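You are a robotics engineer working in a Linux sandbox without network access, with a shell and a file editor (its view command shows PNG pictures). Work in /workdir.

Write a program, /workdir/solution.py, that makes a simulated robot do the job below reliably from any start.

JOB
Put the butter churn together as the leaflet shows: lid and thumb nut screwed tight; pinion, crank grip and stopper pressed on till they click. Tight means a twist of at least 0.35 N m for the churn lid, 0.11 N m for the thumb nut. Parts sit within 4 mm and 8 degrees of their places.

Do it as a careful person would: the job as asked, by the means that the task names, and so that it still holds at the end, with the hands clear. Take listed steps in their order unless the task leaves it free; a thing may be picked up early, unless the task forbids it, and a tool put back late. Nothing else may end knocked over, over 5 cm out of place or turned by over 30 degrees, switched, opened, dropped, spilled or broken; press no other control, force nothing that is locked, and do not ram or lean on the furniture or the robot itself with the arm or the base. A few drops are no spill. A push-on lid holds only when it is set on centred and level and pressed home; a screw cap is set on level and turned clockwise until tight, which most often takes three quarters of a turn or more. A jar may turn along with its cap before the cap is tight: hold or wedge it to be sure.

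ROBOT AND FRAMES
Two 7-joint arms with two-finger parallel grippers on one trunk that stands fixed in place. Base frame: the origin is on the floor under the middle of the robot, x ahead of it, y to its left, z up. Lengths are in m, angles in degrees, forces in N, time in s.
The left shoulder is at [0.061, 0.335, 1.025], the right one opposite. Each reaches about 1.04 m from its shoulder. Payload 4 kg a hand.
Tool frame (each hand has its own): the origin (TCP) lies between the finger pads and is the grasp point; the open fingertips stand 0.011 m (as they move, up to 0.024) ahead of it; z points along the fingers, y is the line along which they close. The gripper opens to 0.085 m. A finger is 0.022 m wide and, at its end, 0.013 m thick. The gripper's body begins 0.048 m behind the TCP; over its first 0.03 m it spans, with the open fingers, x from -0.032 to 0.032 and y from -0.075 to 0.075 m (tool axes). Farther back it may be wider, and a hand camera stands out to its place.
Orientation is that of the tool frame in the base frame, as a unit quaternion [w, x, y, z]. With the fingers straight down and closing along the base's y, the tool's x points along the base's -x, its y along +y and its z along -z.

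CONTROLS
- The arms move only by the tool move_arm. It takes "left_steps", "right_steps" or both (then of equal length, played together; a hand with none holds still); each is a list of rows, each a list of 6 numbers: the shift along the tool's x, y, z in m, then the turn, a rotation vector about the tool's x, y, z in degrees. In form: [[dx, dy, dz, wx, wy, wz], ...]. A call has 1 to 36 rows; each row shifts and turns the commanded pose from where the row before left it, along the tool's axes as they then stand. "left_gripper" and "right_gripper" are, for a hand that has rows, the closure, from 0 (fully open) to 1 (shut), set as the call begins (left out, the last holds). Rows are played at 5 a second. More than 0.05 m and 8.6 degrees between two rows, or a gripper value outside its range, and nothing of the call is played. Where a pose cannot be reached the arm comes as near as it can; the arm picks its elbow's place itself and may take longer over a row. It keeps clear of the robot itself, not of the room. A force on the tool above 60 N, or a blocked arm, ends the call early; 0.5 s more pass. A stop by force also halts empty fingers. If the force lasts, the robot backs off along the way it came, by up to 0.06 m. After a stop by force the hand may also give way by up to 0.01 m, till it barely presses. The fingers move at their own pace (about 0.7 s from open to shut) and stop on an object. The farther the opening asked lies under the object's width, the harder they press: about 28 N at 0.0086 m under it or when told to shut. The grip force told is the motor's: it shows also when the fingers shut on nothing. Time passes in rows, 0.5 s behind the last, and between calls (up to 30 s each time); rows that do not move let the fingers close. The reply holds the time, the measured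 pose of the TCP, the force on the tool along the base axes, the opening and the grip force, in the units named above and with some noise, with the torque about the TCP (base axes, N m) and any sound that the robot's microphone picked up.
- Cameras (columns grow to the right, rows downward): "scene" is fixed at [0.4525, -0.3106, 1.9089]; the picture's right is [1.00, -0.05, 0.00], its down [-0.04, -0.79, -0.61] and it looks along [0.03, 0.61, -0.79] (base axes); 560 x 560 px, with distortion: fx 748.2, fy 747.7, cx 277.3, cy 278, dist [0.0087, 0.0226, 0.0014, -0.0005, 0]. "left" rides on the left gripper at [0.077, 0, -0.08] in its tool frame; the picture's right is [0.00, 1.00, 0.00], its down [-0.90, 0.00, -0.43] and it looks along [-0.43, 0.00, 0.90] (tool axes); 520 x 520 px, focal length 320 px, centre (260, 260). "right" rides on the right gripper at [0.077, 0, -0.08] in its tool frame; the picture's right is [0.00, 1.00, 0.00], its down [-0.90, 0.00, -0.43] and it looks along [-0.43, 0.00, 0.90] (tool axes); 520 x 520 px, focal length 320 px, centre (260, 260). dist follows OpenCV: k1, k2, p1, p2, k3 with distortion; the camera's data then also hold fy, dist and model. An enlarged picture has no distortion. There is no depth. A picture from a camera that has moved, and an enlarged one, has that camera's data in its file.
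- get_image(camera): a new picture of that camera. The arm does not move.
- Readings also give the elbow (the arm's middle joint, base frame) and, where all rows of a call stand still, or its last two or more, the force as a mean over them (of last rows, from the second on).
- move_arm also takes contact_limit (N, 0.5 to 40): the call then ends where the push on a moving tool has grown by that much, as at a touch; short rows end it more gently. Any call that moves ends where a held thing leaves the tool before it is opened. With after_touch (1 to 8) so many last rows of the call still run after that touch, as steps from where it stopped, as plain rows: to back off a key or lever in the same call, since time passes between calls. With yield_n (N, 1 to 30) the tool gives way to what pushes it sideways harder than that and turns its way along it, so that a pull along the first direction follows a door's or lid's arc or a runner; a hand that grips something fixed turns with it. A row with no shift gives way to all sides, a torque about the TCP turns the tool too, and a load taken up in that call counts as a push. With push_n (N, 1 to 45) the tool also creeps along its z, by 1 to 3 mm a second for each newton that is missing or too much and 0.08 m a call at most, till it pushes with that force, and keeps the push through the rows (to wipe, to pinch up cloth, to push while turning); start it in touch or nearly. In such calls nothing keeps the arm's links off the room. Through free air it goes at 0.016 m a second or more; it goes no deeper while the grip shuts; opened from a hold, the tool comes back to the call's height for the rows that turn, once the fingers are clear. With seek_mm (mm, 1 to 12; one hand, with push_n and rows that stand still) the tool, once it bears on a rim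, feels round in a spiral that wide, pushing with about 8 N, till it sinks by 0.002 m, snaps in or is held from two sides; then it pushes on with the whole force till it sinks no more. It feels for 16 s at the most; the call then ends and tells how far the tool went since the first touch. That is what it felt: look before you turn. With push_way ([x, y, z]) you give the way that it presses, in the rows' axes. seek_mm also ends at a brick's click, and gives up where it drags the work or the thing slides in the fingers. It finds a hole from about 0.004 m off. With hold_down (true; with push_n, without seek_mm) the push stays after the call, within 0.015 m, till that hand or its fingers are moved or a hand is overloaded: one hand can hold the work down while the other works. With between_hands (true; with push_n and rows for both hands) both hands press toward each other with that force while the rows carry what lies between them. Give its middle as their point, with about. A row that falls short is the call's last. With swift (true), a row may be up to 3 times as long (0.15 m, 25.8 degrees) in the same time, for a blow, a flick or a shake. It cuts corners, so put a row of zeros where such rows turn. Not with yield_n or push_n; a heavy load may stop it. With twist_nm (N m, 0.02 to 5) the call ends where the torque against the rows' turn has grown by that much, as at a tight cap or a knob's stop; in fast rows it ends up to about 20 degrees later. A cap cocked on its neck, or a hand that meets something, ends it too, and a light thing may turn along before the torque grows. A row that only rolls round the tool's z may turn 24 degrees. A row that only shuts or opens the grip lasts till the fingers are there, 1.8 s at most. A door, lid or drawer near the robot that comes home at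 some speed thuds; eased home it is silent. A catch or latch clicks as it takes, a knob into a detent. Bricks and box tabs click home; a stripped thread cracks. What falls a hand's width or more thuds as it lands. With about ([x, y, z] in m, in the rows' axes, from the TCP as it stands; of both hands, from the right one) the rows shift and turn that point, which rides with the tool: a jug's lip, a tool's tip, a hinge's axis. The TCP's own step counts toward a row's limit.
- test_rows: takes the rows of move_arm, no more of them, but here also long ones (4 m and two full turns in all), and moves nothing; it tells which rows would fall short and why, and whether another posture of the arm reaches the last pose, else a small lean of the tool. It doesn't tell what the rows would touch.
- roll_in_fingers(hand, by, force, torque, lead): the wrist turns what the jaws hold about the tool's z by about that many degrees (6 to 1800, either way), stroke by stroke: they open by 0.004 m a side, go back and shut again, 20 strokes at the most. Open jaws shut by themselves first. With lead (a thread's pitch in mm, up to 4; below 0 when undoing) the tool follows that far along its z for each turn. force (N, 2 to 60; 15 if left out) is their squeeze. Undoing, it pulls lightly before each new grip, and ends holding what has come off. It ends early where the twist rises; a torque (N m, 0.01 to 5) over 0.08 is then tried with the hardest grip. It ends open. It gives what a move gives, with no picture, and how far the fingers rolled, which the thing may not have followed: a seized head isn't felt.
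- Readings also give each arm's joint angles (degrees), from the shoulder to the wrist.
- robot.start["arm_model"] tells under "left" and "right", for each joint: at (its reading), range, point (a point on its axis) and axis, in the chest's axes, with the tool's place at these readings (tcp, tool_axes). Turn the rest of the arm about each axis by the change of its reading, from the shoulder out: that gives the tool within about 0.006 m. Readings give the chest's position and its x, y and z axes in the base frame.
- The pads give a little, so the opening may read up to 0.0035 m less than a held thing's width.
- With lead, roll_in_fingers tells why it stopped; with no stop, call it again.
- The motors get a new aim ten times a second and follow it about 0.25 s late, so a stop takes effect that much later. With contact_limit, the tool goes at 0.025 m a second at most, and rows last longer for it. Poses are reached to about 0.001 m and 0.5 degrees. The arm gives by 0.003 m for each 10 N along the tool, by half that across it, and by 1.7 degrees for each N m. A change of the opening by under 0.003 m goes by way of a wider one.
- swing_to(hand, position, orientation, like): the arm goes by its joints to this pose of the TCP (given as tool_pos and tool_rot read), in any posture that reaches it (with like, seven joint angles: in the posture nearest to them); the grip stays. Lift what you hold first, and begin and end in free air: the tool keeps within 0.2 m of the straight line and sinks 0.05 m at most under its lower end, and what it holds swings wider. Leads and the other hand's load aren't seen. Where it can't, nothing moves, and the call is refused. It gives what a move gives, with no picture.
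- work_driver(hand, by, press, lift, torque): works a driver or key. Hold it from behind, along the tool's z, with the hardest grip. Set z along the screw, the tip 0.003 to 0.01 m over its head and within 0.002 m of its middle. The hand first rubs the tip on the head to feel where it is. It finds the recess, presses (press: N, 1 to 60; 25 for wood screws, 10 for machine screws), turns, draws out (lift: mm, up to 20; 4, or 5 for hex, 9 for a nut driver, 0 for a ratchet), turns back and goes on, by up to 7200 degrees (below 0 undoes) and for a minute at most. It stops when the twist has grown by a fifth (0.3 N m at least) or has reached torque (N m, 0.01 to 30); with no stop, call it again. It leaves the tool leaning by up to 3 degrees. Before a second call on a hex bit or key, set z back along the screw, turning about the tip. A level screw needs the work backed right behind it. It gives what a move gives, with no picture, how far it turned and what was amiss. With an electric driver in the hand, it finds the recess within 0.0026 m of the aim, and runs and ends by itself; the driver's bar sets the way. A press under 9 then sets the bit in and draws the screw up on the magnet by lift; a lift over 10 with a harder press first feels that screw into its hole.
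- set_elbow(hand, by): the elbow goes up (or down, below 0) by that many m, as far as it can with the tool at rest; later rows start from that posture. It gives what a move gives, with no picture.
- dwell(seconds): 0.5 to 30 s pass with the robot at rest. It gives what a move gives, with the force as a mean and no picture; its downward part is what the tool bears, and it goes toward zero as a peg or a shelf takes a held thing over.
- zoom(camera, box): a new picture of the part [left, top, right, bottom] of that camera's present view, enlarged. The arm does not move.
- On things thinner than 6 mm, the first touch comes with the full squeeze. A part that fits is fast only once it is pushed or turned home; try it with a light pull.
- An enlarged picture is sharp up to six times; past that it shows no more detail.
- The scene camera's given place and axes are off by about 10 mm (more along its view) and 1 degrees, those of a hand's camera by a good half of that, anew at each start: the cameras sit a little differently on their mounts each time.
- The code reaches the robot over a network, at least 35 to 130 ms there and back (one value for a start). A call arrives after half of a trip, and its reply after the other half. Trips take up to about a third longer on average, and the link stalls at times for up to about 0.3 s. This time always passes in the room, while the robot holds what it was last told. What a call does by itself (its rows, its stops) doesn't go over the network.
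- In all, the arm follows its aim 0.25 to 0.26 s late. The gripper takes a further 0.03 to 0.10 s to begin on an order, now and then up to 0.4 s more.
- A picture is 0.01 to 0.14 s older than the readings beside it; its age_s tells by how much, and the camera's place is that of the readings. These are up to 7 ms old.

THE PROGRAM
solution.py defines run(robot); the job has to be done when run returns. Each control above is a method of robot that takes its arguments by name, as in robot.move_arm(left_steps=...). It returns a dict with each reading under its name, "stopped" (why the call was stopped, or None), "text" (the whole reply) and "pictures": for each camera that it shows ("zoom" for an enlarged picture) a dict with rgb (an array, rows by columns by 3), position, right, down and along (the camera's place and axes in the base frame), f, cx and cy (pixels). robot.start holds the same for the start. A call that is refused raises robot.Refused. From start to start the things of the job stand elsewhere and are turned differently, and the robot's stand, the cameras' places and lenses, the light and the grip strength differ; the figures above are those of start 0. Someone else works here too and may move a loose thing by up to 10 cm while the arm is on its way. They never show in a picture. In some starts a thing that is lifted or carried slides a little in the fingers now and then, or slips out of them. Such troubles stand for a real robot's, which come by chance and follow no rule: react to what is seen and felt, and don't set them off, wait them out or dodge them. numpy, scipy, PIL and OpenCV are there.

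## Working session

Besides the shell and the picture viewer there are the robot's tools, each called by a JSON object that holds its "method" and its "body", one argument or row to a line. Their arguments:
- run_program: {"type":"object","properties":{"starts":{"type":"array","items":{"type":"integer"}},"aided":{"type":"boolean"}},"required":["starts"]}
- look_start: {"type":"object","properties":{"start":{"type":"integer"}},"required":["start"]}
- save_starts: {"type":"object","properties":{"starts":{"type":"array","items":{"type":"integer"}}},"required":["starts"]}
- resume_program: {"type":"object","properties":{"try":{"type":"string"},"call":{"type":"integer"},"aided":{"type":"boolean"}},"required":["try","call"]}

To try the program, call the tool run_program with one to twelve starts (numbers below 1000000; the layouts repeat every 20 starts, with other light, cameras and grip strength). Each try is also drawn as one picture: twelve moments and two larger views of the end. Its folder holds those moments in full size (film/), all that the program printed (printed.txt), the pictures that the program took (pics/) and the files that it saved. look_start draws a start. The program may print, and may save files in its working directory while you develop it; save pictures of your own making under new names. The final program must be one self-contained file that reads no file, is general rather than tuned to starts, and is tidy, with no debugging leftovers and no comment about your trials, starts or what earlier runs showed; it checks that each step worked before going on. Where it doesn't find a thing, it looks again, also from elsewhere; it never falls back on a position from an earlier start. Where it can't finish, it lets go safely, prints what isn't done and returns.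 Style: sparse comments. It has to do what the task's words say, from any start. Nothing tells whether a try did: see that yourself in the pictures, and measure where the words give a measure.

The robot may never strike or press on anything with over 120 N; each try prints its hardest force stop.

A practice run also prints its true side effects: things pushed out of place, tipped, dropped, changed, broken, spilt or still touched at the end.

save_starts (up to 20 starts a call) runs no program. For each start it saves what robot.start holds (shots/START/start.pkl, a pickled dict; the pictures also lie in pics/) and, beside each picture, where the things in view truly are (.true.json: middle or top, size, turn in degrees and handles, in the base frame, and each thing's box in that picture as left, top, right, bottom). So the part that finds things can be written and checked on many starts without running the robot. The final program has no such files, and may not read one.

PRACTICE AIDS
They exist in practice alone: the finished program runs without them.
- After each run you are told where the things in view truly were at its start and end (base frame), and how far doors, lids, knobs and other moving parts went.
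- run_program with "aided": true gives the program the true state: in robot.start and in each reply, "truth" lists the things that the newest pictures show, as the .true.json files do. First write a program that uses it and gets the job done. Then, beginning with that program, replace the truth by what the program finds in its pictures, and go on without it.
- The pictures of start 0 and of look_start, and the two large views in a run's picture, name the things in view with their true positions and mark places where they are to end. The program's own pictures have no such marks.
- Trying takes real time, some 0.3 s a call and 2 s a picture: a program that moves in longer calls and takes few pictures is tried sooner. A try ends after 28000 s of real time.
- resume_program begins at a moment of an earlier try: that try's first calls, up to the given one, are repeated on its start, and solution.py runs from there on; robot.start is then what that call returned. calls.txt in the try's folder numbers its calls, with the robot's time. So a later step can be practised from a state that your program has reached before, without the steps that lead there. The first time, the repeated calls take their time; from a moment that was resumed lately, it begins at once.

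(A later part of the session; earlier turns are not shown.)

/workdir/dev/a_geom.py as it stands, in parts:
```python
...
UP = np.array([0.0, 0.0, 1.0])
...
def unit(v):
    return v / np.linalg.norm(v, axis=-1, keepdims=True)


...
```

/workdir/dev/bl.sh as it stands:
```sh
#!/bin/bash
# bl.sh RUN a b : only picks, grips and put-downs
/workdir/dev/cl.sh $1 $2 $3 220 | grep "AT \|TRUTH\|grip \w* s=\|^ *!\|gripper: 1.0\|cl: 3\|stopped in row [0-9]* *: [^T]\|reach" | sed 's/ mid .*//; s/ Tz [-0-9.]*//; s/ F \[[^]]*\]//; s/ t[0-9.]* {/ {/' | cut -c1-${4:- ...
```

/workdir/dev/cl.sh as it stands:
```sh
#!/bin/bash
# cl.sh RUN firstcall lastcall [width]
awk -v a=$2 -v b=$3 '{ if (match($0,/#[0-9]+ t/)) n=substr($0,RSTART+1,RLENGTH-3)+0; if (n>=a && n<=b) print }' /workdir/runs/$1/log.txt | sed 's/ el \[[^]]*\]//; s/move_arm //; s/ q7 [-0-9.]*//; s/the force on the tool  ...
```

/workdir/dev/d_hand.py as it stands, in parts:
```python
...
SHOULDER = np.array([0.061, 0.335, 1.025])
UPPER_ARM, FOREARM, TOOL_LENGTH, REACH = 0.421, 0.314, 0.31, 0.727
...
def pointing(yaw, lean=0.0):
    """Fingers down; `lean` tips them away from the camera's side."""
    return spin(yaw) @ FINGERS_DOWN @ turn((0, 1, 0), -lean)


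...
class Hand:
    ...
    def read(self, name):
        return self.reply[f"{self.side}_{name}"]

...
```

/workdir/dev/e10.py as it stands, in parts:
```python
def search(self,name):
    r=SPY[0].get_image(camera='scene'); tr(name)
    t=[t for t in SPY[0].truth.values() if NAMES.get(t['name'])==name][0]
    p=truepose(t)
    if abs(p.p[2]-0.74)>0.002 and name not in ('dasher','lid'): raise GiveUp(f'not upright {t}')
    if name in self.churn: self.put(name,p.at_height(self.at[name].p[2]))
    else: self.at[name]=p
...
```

View /workdir/v/a.png

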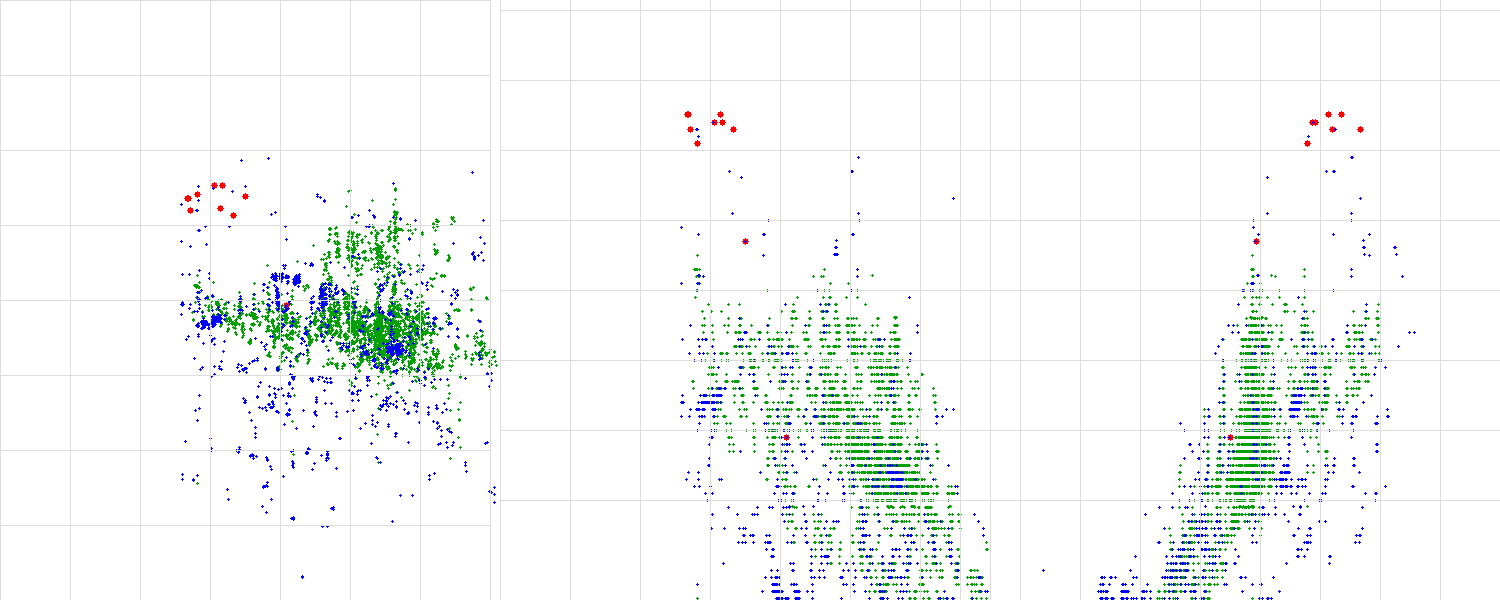

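```bash
cd /workdir; cat > dev/t24.py <<'E'
exec(open('/workdir/dev/off.py').read())
import re
rows=[]
for f in sorted(glob.glob('/workdir/runs/02[4-8]*/log.txt')):
    for l in open(f):
        m=re.search(r'#(\d+) t\S+ (\w+) .*\(([-\d.]+),([-\d.]+),([-\d.]+) yaw ([-\d.]+) tilt ([-\d.]+)\) F.* q7 ([-\d.]+) el \[([^\]]*)\]',l)
        if not m: continue
        p=np.array([float(m[i]) for i in (3,4,5)])/1e3; yaw,tilt=float(m[6]),float(m[7]); el=np.array(eval(m[9]))
        c=[pointing(yaw,s*tilt) for s in(1,-1)]
        e=[abs(np.linalg.norm(p-TOOL_LENGTH*R[:,2]-el)-FOREARM) for R in c]
        R=c[int(np.argmin(e))]; w=p-TOOL_LENGTH*R[:,2]-SHOULDER
        if min(e)>.02: continue
        a=unit(w); up=unit(UP-a*a[2]); side=np.cross(up,a); d=el-SHOULDER; t=-R[:,2]
        rows.append((f.split('/')[-2],int(m[1]),np.degrees(np.arctan2(t@side,t@up)),np.degrees(np.arctan2(d@side,d@up)),float(m[8]),tilt,np.linalg.norm(w),'leant' in l))
im=np.full((600,1300,3),255,'uint8')
for r in rows:
    col=(0,0,255) if r[7] else (255,0,0) if r[0][:3]=='028' else (0,160,0)
    cv2.circle(im,(300+int(r[2]*3),int(300-r[3]*3)),3 if r[7] else 1,col,-1)
    cv2.circle(im,(950+int(r[4]*1.5),int(300-(r[3]-r[2]*.8)*3)),3 if r[7] else 1,col,-1)
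for k in range(-3,4):
    cv2.line(im,(300+k*90,0),(300+k*90,600),(220,220,220)); cv2.line(im,(0,300+k*90),(1300,300+k*90),(220,220,220)); cv2.line(im,(950+k*90,0),(950+k*90,600),(220,220,220))
cv2.imwrite('/workdir/v/a.png',im)
E
python3 dev/t24.py
```

```text
(no output)
```

View /workdir/v/a.png

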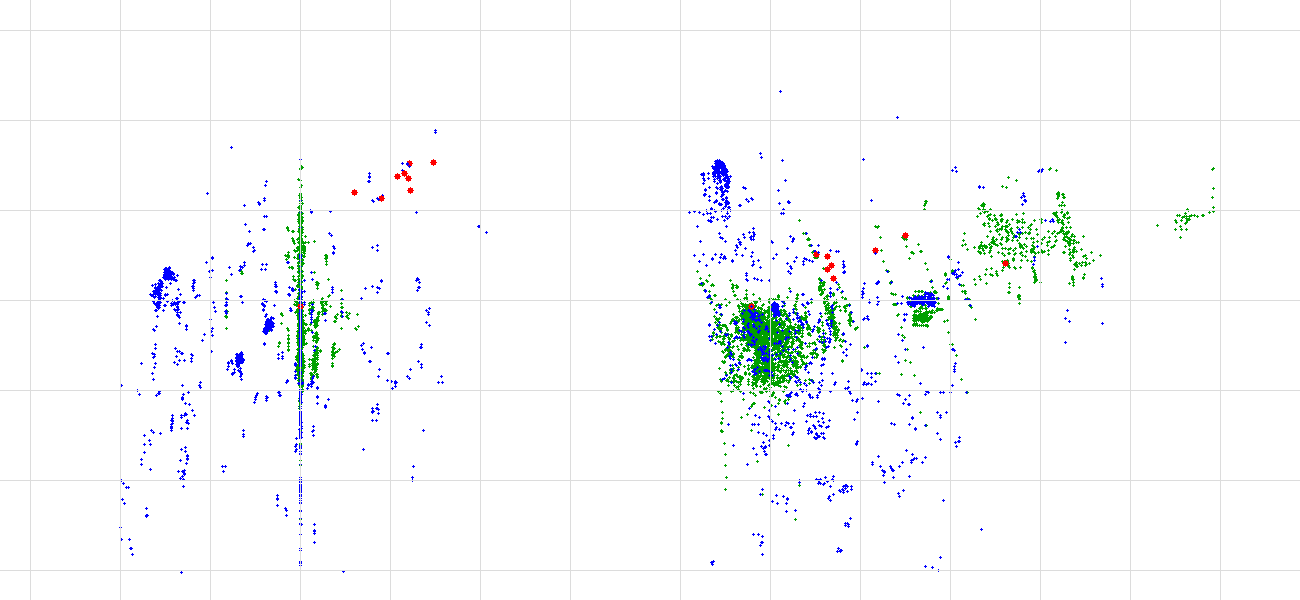

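```bash
cd /workdir; dev/bl.sh 028_start21 100 175 | head -30; echo; dev/bl.sh 028_start21 370 450 | head -30; echo; dev/bl.sh 028_start25 50 120 | head -24; echo; dev/bl.sh 028_start23 440 510 | head -24
```

```text
 AT stopper (586.2,343.4,739.5 yaw 0.3 tilt 0.0)
 TRUTH stopper [0.585, 0.343, 0.754] -139.0 tilt 0 [0.74, 0.768]
 #106 {1, gripper: 1.0} (586.7,342.8,775.2 yaw -40.1 tilt 0.1) w 0.021
 grip stopper s=0.78 skew 0.5 (-1.1,0.0,-35.6 yaw 40.4 tilt 0.5) True
 #110 {11, cl: 3} (587.6,342.5,774.9 yaw -40.1 tilt 0.5) w 0.021 stopped in row 11 : TOUCH
 AT grip (791.4,262.0,739.5 yaw 0.1 tilt 0.0)
 TRUTH crank grip [0.79, 0.261, 0.762] 10.0 tilt 0 [0.74, 0.784]
 #118 {1, gripper: 1.0} (789.9,264.8,787.6 yaw -49.9 tilt 7.9) w 0.0256
 grip grip s=0.59 skew 8.4 (-3.9,-0.1,-48.0 yaw 50.3 tilt 8.4) True
  AT grip (383.7,657.6,749.9 yaw -86.4 tilt 84.5)
  TRUTH crank grip [0.384, 0.635, 0.752] 0.0 tilt 84 [0.732, 0.772]
 AT grip (384.1,657.6,749.9 yaw -86.7 tilt 84.4)
 TRUTH crank grip [0.384, 0.635, 0.752] 0.0 tilt 84 [0.732, 0.772]
 #144 {1, gripper: 1.0} (386.3,618.0,767.5 yaw -86.9 tilt 24.1) w 0.0256
 grip grip s=0.59 skew 62.2 (-28.9,0.0,-31.2 yaw 0.3 tilt 62.2) False
 #148 {11, cl: 3} (380.9,609.3,768.4 yaw -119.9 tilt 21.9) w 0.0256 stopped in row 11 : TOUCH
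 AT grip (400.6,643.1,749.8 yaw -119.1 tilt 84.4)
 TRUTH crank grip [0.389, 0.623, 0.752] -34.0 tilt 84 [0.732, 0.772]
 #156 {1, gripper: 1.0} (380.7,609.1,767.0 yaw -119.0 tilt 24.0) w 0.0258
 grip grip s=0.58 skew 62.2 (-28.7,0.3,-30.4 yaw 0.1 tilt 62.2) False
 #160 {11, cl: 3} (380.1,609.2,767.9 yaw -119.8 tilt 21.8) w 0.0258 stopped in row 11 : TOUCH
 AT grip (400.1,642.7,749.8 yaw -121.1 tilt 84.4)
 TRUTH crank grip [0.388, 0.623, 0.752] -35.0 tilt 84 [0.732, 0.772]
 #168 {1, gripper: 1.0} (380.8,610.9,768.3 yaw -120.9 tilt 24.1) w 0.0255
 grip grip s=0.60 skew 61.9 (-26.1,0.2,-30.6 yaw -0.2 tilt 61.9) False
 #172 {11, cl: 3} (381.4,610.6,769.0 yaw -120.0 tilt 22.0) w 0.0255 stopped in row 10 : TOUCH

 #371 {1, gripper: 1.0} (652.5,269.1,773.6 yaw -49.8 tilt 0.5) w 0.0276
 grip nut s=0.86 skew 0.4 (-0.0,-0.0,-33.7 yaw 59.7 tilt 0.4) True
  AT nut (638.1,299.3,762.4 yaw 171.3 tilt 179.7)
  TRUTH thumb nut [0.637, 0.298, 0.751] 21.0 tilt 180 [0.74, 0.762]
 AT nut (638.0,298.9,763.3 yaw 171.6 tilt 179.8)
 TRUTH thumb nut [0.637, 0.298, 0.751] 21.0 tilt 180 [0.74, 0.762]
 #386 {1, gripper: 1.0} (630.7,290.6,764.3 yaw -135.2 tilt 48.1) w 0.0272
 grip nut s=0.78 skew 132.0 (-6.0,0.1,-8.5 yaw -63.6 tilt 132.0) False
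 #390 {11, cl: 3} (644.5,263.0,764.0 yaw -150.5 tilt 48.0) w 0.0272
 AT nut (654.1,268.8,763.2 yaw 156.5 tilt 179.8)
 TRUTH thumb nut [0.653, 0.268, 0.751] 6.0 tilt 180 [0.74, 0.762]
 #397 {1, gripper: 1.0} (643.9,262.0,765.3 yaw -149.8 tilt 48.0) w 0.0272
 grip nut s=0.80 skew 132.3 (-5.9,0.1,-10.1 yaw -63.5 tilt 132.3) False
 #401 {11, cl: 3} (641.1,261.8,765.4 yaw -150.5 tilt 47.9) w 0.0272
 AT nut (651.6,268.0,763.2 yaw -173.7 tilt 179.8)
 TRUTH thumb nut [0.651, 0.268, 0.751] 6.0 tilt 180 [0.74, 0.762]
 #408 {1, gripper: 1.0} (640.7,262.4,764.3 yaw -150.1 tilt 47.9) w 0.0269
 grip nut s=0.80 skew 132.3 (-6.8,0.1,-9.5 yaw -33.2 tilt 132.3) False
 #412 {11, cl: 3} (642.1,262.3,764.1 yaw -150.5 tilt 47.8) w 0.0269
 AT nut (652.7,268.8,763.1 yaw -174.3 tilt 179.8)
 TRUTH thumb nut [0.652, 0.268, 0.751] 6.0 tilt 180 [0.74, 0.762]
 #420 {1, gripper: 1.0} (642.4,263.7,764.0 yaw -149.8 tilt 48.3) w 0.0274
 grip nut s=0.79 skew 132.0 (-6.2,0.0,-8.8 yaw -33.5 tilt 132.0) False
 #424 {11, cl: 3} (642.7,263.3,764.3 yaw -151.0 tilt 48.1) w 0.0274
 AT nut (652.5,269.2,763.0 yaw -174.0 tilt 179.8)
 TRUTH thumb nut [0.652, 0.269, 0.751] 6.0 tilt 180 [0.74, 0.762]
 #431 {1, gripper: 1.0} (644.3,264.7,765.4 yaw -150.1 tilt 48.0) w 0.0271
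 grip nut s=0.78 skew 132.1 (-4.2,0.1,-8.5 yaw -33.2 tilt 132.1) False
 #436 {11, cl: 3} (643.5,263.7,766.2 yaw -150.1 tilt 48.0) w 0.0271
 AT nut (651.9,268.5,763.2 yaw -172.7 tilt 179.8)

 AT stopper (327.0,720.5,739.9 yaw -0.1 tilt 0.0)
 TRUTH stopper [0.328, 0.719, 0.754] 75.0 tilt 0 [0.74, 0.768]
 #89 {1, gripper: 1.0} (327.1,720.4,776.5 yaw 20.0 tilt 0.1) w 0.0207
 grip stopper s=0.76 skew 1.0 (0.9,0.5,-37.5 yaw -20.1 tilt 1.0) True
  AT stopper (482.9,454.1,767.1 yaw 179.9 tilt 179.6)
  TRUTH stopper [0.483, 0.454, 0.754] 67.0 tilt 180 [0.74, 0.768]
 AT stopper (482.5,454.6,767.0 yaw 180.0 tilt 179.2)
 TRUTH stopper [0.483, 0.454, 0.754] 67.0 tilt 180 [0.74, 0.768]
 #103 {1, gripper: 1.0} (477.0,448.9,767.2 yaw -135.2 tilt 32.1) w 0.0207
 grip stopper s=0.77 skew 148.6 (-6.6,0.5,-4.8 yaw -49.2 tilt 148.6) False
 #107 {11, cl: 3} (540.5,374.4,767.3 yaw -120.3 tilt 31.2) w 0.0207
 AT stopper (544.2,381.7,767.8 yaw -179.5 tilt 179.7)
 TRUTH stopper [0.544, 0.381, 0.754] 82.0 tilt 180 [0.74, 0.768]
 #114 {1, gripper: 1.0} (541.9,370.2,765.4 yaw -105.5 tilt 47.9) w 0.0208
 grip stopper s=0.80 skew 133.9 (-4.4,0.6,-11.3 yaw -78.6 tilt 133.9) False
 #118 {11, cl: 3} (538.9,370.7,770.7 yaw -120.9 tilt 46.3) w 0.0208

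 grip dasher s=0.50 skew 106.1 (-126.4,-0.3,19.2 yaw 179.0 tilt 106.1) False
 #443 {11, cl: 3} (436.8,670.8,769.4 yaw -30.0 tilt 4.0) w 0.0081
 AT dasher (418.1,680.8,756.2 yaw -132.4 tilt 77.4)
 TRUTH churn dasher [0.393, 0.697, 0.765] -30.0 tilt 102 [0.717, 0.812]
 AT dasher (326.1,734.1,780.8 yaw 150.1 tilt 102.0)
 TRUTH churn dasher [0.393, 0.697, 0.765] -30.0 tilt 102 [0.717, 0.812]
 AT dasher (326.5,733.9,779.7 yaw 148.5 tilt 102.5)
 TRUTH churn dasher [0.393, 0.697, 0.765] -30.0 tilt 102 [0.717, 0.812]
 #454 {1, gripper: 1.0} (441.9,666.4,767.4 yaw -30.2 tilt 27.8) w 0.0079
 grip dasher s=0.61 skew 75.8 (-124.6,-0.4,-51.0 yaw 0.5 tilt 75.8) False
 #458 {11, cl: 3} (442.6,666.8,769.7 yaw -30.0 tilt 26.4) w 0.0079
 AT dasher (418.6,679.8,756.7 yaw -131.9 tilt 77.5)
 TRUTH churn dasher [0.393, 0.695, 0.765] -30.0 tilt 102 [0.717, 0.812]
 AT dasher (326.7,733.2,780.7 yaw 149.4 tilt 102.0)
 TRUTH churn dasher [0.393, 0.695, 0.765] -30.0 tilt 102 [0.717, 0.812]
 AT dasher (327.3,732.3,780.1 yaw 149.1 tilt 102.4)
 TRUTH churn dasher [0.393, 0.695, 0.765] -30.0 tilt 102 [0.717, 0.812]
 #469 {1, gripper: 1.0} (442.4,665.5,768.4 yaw -29.9 tilt 23.9) w 0.008
 grip dasher s=0.63 skew 79.3 (-127.2,-0.3,-43.6 yaw -0.7 tilt 79.3) False
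 #473 {11, cl: 3} (443.1,668.4,770.4 yaw -30.2 tilt 22.8) w 0.008
 AT dasher (419.0,680.9,756.6 yaw -132.3 tilt 77.5)
 TRUTH churn dasher [0.394, 0.697, 0.765] -30.0 tilt 102 [0.717, 0.812]
 AT dasher (327.2,734.1,780.7 yaw 149.8 tilt 102.0)
 TRUTH churn dasher [0.394, 0.697, 0.765] -30.0 tilt 102 [0.717, 0.812]
```

```bash
cd /workdir; dev/cl.sh 028_start20 136 156 190 | cut -c1-190 | head -34; echo ....; dev/cl.sh 028_start20 232 262 190 | head -50; grep TRUTH runs/028_start20/log.txt | tail -9
```

```text
 #146 t271.9 {21, gripper: 0.435} (599.7,325.1,809.9 yaw -98.2 tilt 44.0) F [0.3, 0.5, -0.3] Tz 0.01 w 0.0476
 AT grip (611.9,411.2,750.4 yaw -99.2 tilt 83.9) mid [0.6084 0.3896 0.7526]
 TRUTH crank grip [0.609, 0.388, 0.752] 180.0 tilt 84 [0.732, 0.772]
 #148 t274.6 {3, cl: 6} (599.8,340.1,794.8 yaw -99.3 tilt 44.0) F [-0.1, -0.2, -0.1] Tz -0.02 w 0.0476
 #149 t276.6 {11, cl: 6} (602.7,355.7,779.8 yaw -99.0 tilt 44.1) F [-0.8, 0.0, 0.1] Tz 0.02 w 0.0476 stopped in row 7 : TOUCH
! pick Trouble('the fingers met something')
> pick grip
 #150 t278.2 {4} (597.3,317.3,818.4 yaw -99.2 tilt 44.0) F [0.0, 0.4, -0.2] Tz 0.04 w 0.0476
 #151 t279.8 {5, gripper: 0.435} (597.7,327.0,808.5 yaw -99.2 tilt 44.0) F [0.0, 0.1, 0.2] Tz -0.02 w 0.0476
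 AT grip (611.8,410.9,750.3 yaw -99.0 tilt 83.9) mid [0.6084 0.3893 0.7526]
 TRUTH crank grip [0.609, 0.388, 0.752] 180.0 tilt 84 [0.732, 0.772]
 #153 t282.5 {3, cl: 6} (600.9,339.8,794.4 yaw -99.2 tilt 44.0) F [0.1, -0.8, 0.1] Tz 0.02 w 0.0476
 #154 t284.5 {11, cl: 6} (603.1,355.1,779.8 yaw -99.2 tilt 44.0) F [-1.5, 0.2, 0.8] Tz -0.02 w 0.0476 stopped in row 7 : TOUCH
! pick Trouble('the fingers met something')
> pick grip
 #155 t286.1 {4} (596.9,316.5,818.8 yaw -99.2 tilt 44.0) F [-0.3, -0.8, -0.1] Tz -0.02 w 0.0476
 #156 t288.1 {7, gripper: 0.435} (602.4,353.0,825.0 yaw -98.8 tilt 19.8) F [0.1, 0.1, -0.4] Tz 0.02 w 0.0476
 AT grip (610.9,410.8,750.0 yaw -97.4 tilt 84.2) mid [0.6081 0.3891 0.7522]
 TRUTH crank grip [0.609, 0.388, 0.752] 180.0 tilt 84 [0.732, 0.772]
....
#232 t453.5 {5} (495.0,355.9,814.3 yaw -48.1 tilt 59.8) F [-0.5, -0.3, 0.2] Tz 0.01 w 0.0441
> find crank
 > search crank
  #233 t455.1 {5} (448.7,315.2,850.2 yaw -48.1 tilt 59.8) F [-0.4, -1.1, 0.0] Tz -0.03 w 0.0441
  #234 t459.6 {19, gripper: 0.0} (523.4,351.5,1050.1 yaw -17.4 tilt 0.2) F [-0.1, -0.3, -0.1] Tz 0.01 w 0.085
  scan crank:0.38@755,518,t90#236 crank:0.74@540,419,t90#237 crank:0.51@541,418,t90#238 crank:0.70@540,419,t90#239
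  AT crank (535.5,452.5,751.0 yaw -54.8 tilt 89.8) mid [0.5397 0.4188 0.7511]
  TRUTH churn crank [0.54, 0.417, 0.751] -55.0 tilt 90 [0.739, 0.762]
 < search [] 
> pick crank
 #241 t488.5 {11, gripper: 0.612} (507.6,396.5,817.4 yaw -54.9 tilt 40.2) F [-0.2, 0.4, 0.4] Tz 0.04 w 0.0331
 AT crank (535.4,452.2,751.0 yaw -55.0 tilt 90.2) mid [0.5394 0.4185 0.7511]
 TRUTH churn crank [0.54, 0.417, 0.751] -55.0 tilt 90 [0.739, 0.762]
 #243 t495.0 {3, cl: 6} (518.0,403.3,802.9 yaw -54.8 tilt 40.2) F [0.0, -0.1, 0.0] Tz -0.01 w 0.0331
 #244 t497.8 {11, cl: 6} (538.3,417.6,774.3 yaw -55.3 tilt 39.9) F [-2.0, -1.4, 5.0] Tz -0.02 w 0.0331
 #245 t499.2 {1, gripper: 1.0} (539.1,418.7,773.3 yaw -55.3 tilt 39.9) F [0.4, -0.2, -0.2] Tz 0.03 w 0.0003
 #246 t500.4 {1, gripper: 0.635} (539.4,418.7,773.8 yaw -55.3 tilt 39.9) F [0.5, 0.2, 0.7] Tz 0.0 w 0.0308
! pick Trouble('the fingers missed it')
> pick crank
 #247 t502.1 {5} (498.5,389.8,832.4 yaw -55.2 tilt 39.7) F [-0.2, -0.7, 1.1] Tz 0.02 w 0.0308
 #248 t508.9 {31, gripper: 0.612} (508.4,397.3,816.7 yaw 124.9 tilt 40.1) F [0.5, -0.7, 0.4] Tz 0.01 w 0.0328
 #249 t509.9 {2} (508.4,397.1,816.9 yaw 124.9 tilt 40.3) F [0.9, 0.1, -0.2] Tz -0.04 w 0.0328
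 AT crank (547.2,460.4,750.7 yaw -50.3 tilt 89.9) mid [0.5541 0.4271 0.7508]
 TRUTH churn crank [0.554, 0.426, 0.751] -50.0 tilt 90 [0.739, 0.762]
 #251 t516.2 {3} (497.9,389.6,832.5 yaw 125.0 tilt 40.3) F [0.0, 0.4, -0.5] Tz 0.05 w 0.0328
 #252 t523.0 {31, gripper: 0.612} (520.9,400.2,815.0 yaw -50.3 tilt 43.8) F [-0.7, -0.5, -0.5] Tz 0.0 w 0.0328
 AT crank (547.3,460.3,750.8 yaw -50.7 tilt 90.3) mid [0.554 0.427 0.751]
 TRUTH churn crank [0.554, 0.426, 0.751] -50.0 tilt 90 [0.739, 0.762]
 #254 t529.6 {3, cl: 6} (531.9,408.0,800.0 yaw -50.8 tilt 43.8) F [-0.1, 0.6, 0.7] Tz 0.02 w 0.0328
 #255 t532.1 {10, cl: 6} (551.6,424.7,774.8 yaw -50.9 tilt 43.7) F [0.2, 0.1, 0.9] Tz 0.01 w 0.0328 stopped in row 10 : TOUCH
! pick Trouble('the fingers met something')
> pick crank
 #256 t533.8 {5} (507.9,388.8,833.1 yaw -50.9 tilt 43.7) F [-0.3, 0.6, -0.4] Tz 0.0 w 0.0328
 #257 t540.8 {32, gripper: 0.612} (518.7,397.8,812.3 yaw 129.4 tilt 48.1) F [0.1, -0.3, 0.1] Tz -0.01 w 0.0328
 AT crank (547.2,460.7,750.7 yaw -50.2 tilt 89.9) mid [0.5542 0.4274 0.7508]
 TRUTH churn crank [0.554, 0.426, 0.751] -50.0 tilt 90 [0.739, 0.762]
 #259 t546.8 {3, cl: 6} (531.0,407.5,798.2 yaw 129.8 tilt 48.2) F [0.2, 0.4, -0.7] Tz 0.01 w 0.0328
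 #260 t549.2 {10, cl: 6} (551.2,424.1,775.0 yaw 129.8 tilt 48.2) F [0.5, 0.3, 1.3] Tz 0.01 w 0.0328 stopped in row 9 : TOUCH
! pick Trouble('the fingers met something')
> pick crank
 #261 t551.0 {5} (499.6,381.4,833.7 yaw 129.8 tilt 48.2) F [0.7, 0.3, 0.4] Tz -0.02 w 0.0328
 #262 t558.0 {32, gripper: 0.612} (518.2,397.5,812.3 yaw -50.3 tilt 47.8) F [0.1, -0.1, 0.4] Tz -0.01 w 0.0328
 AT crank (547.4,460.2,750.8 yaw -50.7 tilt 90.3) mid [0.554  0.4269 0.751 ]
 TRUTH churn crank [0.554, 0.426, 0.751] -50.0 tilt 90 [0.739, 0.762]
TRUTH churn dasher [0.425, 0.667, 0.849] 15.0 tilt 5 [0.764, 0.933]
TRUTH shaft bush [0.375, 0.556, 0.75] 96.0 tilt 0 [0.74, 0.76]
TRUTH drive gear [0.275, 0.689, 0.752] -31.0 tilt 0 [0.74, 0.765]
TRUTH churn crank [0.554, 0.426, 0.751] -50.0 tilt 90 [0.739, 0.762]
TRUTH churn lid [0.675, 0.316, 0.782] 144.0 tilt 0 [0.74, 0.825]
TRUTH pinion gear [0.476, 0.396, 0.75] -173.0 tilt 0 [0.74, 0.76]
TRUTH thumb nut [0.615, 0.256, 0.751] 57.0 tilt 0 [0.74, 0.762]
TRUTH crank grip [0.609, 0.388, 0.752] 180.0 tilt 84 [0.732, 0.772]
TRUTH stopper [0.414, 0.476, 0.754] 27.0 tilt 0 [0.74, 0.768]
```

```bash
cd /workdir; dev/cl.sh 028_start20 156 194 190 | grep TOUCH; grep "AT \|SURVEY" runs/028_start20/log.txt | head -12; grep "locate jar" runs/028_start20/log.txt | tail -1; sed -n 75,144p dev/b_shapes.py
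```

```text
 #159 t292.8 {10, cl: 6} (605.4,368.9,780.5 yaw -97.4 tilt 19.8) F [-0.5, 0.1, 1.0] Tz 0.0 w 0.0476 stopped in row 8 : TOUCH
 #164 t306.5 {10, cl: 6} (604.9,360.2,780.4 yaw 82.5 tilt 36.3) F [0.9, 0.5, -0.3] Tz -0.02 w 0.0476 stopped in row 7 : TOUCH
 #169 t320.7 {11, cl: 6} (603.7,355.9,779.5 yaw -97.7 tilt 43.8) F [-1.2, 0.0, 1.3] Tz -0.03 w 0.0476 stopped in row 7 : TOUCH
 #174 t328.9 {10, cl: 6} (605.5,367.7,780.4 yaw -97.9 tilt 19.9) F [-0.3, -0.1, 1.0] Tz -0.03 w 0.0476 stopped in row 7 : TOUCH
 #179 t342.3 {10, cl: 6} (603.6,361.2,780.4 yaw 82.9 tilt 36.3) F [-1.4, -0.1, 0.4] Tz 0.01 w 0.0476 stopped in row 7 : TOUCH
 #184 t356.1 {10, cl: 6} (604.0,357.7,777.8 yaw -98.9 tilt 43.9) F [-0.2, 0.3, -0.6] Tz -0.01 w 0.0476 stopped in row 7 : TOUCH
 #189 t370.3 {10, cl: 6} (605.6,372.7,778.3 yaw 81.3 tilt 12.1) F [-0.9, -0.1, 1.4] Tz 0.01 w 0.0476 stopped in row 9 : TOUCH
 #194 t384.2 {10, cl: 6} (606.7,381.0,778.8 yaw -98.3 tilt 4.1) F [0.0, 0.4, 0.2] Tz -0.01 w 0.0476 stopped in row 9 : TOUCH
SURVEY jar:1.2/0 block:3.0 gear:1.6 nut:1.5 bush:1.3 crank:1.6/-0 lid:2.0/-0 pinion:1.9 grip:1.8 dasher:3.0 stopper:2.3
 AT stopper (377.0,774.7,739.8 yaw 0.0 tilt 0.0) mid [0.3771 0.7747 0.7538]
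  AT stopper (405.2,455.3,749.7 yaw -112.3 tilt 89.5) mid [0.3999 0.4424 0.7497]
 AT stopper (405.4,455.3,750.1 yaw -112.6 tilt 89.8) mid [0.4002 0.4424 0.7501]
 AT stopper (413.5,478.5,739.8 yaw 0.5 tilt 0.0) mid [0.4135 0.4785 0.7538]
 AT grip (801.9,266.7,739.8 yaw 0.1 tilt 0.0) mid [0.802  0.2667 0.7618]
  AT grip (611.4,411.2,750.3 yaw -97.8 tilt 84.8) mid [0.6084 0.3894 0.7522]
 AT grip (611.9,411.2,750.4 yaw -99.2 tilt 83.9) mid [0.6084 0.3896 0.7526]
 AT grip (611.8,410.9,750.3 yaw -99.0 tilt 83.9) mid [0.6084 0.3893 0.7526]
 AT grip (610.9,410.8,750.0 yaw -97.4 tilt 84.2) mid [0.6081 0.3891 0.7522]
 AT grip (611.3,411.2,750.4 yaw -97.6 tilt 84.3) mid [0.6084 0.3895 0.7525]
 AT grip (611.0,411.1,750.4 yaw -97.6 tilt 84.0) mid [0.608  0.3894 0.7527]
locate jar Fit(578.5,529.1,739.9 yaw -41.0 tilt 0.0) s=0.63
    def flanks(self, eye, gap):
        return ()

    def rims(self, gap):
        for a, b in self.sides():
            for z in self.z:
                yield line_samples(a + z * UP, b + z * UP, gap)
            if self.upright_edges:
                yield line_samples(a + self.z[0] * UP, a + self.z[1] * UP, 2 * gap)


def box(length, width, z0, z1, at=(0, 0, 0), R=None):
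    x, y = length / 2, width / 2
    return Prism([(x, y), (-x, y), (-x, -y), (x, -y)], z0, z1, at, R)


def glass_tube(radius, *path):
    """Straight pieces between (x, z) points."""
    return [Lathe([(radius, 0), (radius, np.hypot(x1 - x0, z1 - z0))], at=(x0, 0, z0), clear=True, smooth=True,
                  R=turn((0, 1, 0), bearing((z1 - z0, x1 - x0)))) for (x0, z0), (x1, z1) in zip(path, path[1:])]


def cog(count, root, tip, foot, crest, z0, z1, bore=0):
    """A toothed disc; foot and crest are a tooth's widths as shares of the pitch."""
    tooth = ((-foot, root), (-crest, tip), (crest, tip), (foot, root))
    polar = [(2 * np.pi * (k + share / 2) / count, r) for k in range(count) for share, r in tooth]
    return [Prism([(r * np.cos(a), r * np.sin(a)) for a, r in polar], z0, z1, bore=bore, upright_edges=False),
            Lathe([(tip - 0.1, z0), (tip - 0.1, z1)], clear=True, smooth=True)]


class Shape:
    """Solids that make up one thing; it looks the same after a turn by `period` degrees (0: round)."""

    def __init__(self, solids, period=0, middle=None):
        self.solids, self.period = solids, period
        self.skins = [s.pose(s.skin(3 * MM)) for s in solids]
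        self.skin = np.vstack(self.skins)
        self.middle = (self.skin.min(0) + self.skin.max(0)) / 2 if middle is None else np.multiply(middle, MM)
        self.reach = np.linalg.norm(self.skin - self.middle, axis=1).max()
        self.height = self.skin[:, 2].max()

    def contains(self, P):
        hit = np.zeros(P.shape[:-1], bool)
        near = np.einsum("...i,...i", P - self.middle, P - self.middle) < self.reach ** 2
        Q = P[near]
        hit[near] = np.any([s.contains(s.pose.inv()(Q)) for s in self.solids if not s.clear], axis=0)
        return hit

    def hides(self, P, eye, start=0.7 * MM):
        length = min(np.linalg.norm(P - self.middle, axis=1).max() + self.reach, 0.25)
        steps = start + length * np.linspace(0, 1, 60) ** 1.7
        return self.contains(P[:, None] + unit(eye - P)[:, None] * steps[:, None]).any(axis=1)

    @lru_cache(maxsize=64)
    def rims(self, gap):
        found = [(s.pose(p), t @ s.pose.R.T) for s in self.solids for p, t in s.rims(gap)]
        return tuple(np.vstack(part) for part in zip(*found))

    @lru_cache(maxsize=8)
    def edges_from(self, eye, gap):
        found = [(s.pose(p), t @ s.pose.R.T) for s in self.solids for p, t in s.flanks(s.pose.inv()(eye), gap)]
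        P, T = (np.vstack(part) for part in zip(self.rims(gap), *found))
        shown = ~self.hides(P + unit(eye - P) * 0.3 * MM + 0.1 * MM * unit(P - self.middle), eye)
        return P[shown], T[shown]

    def edges(self, eye, gap):
        """Points and directions of the edges that show from `eye`, in the shape's own frame."""
        return self.edges_from(tuple(np.round(eye / 0.004) * 0.004), gap)
```

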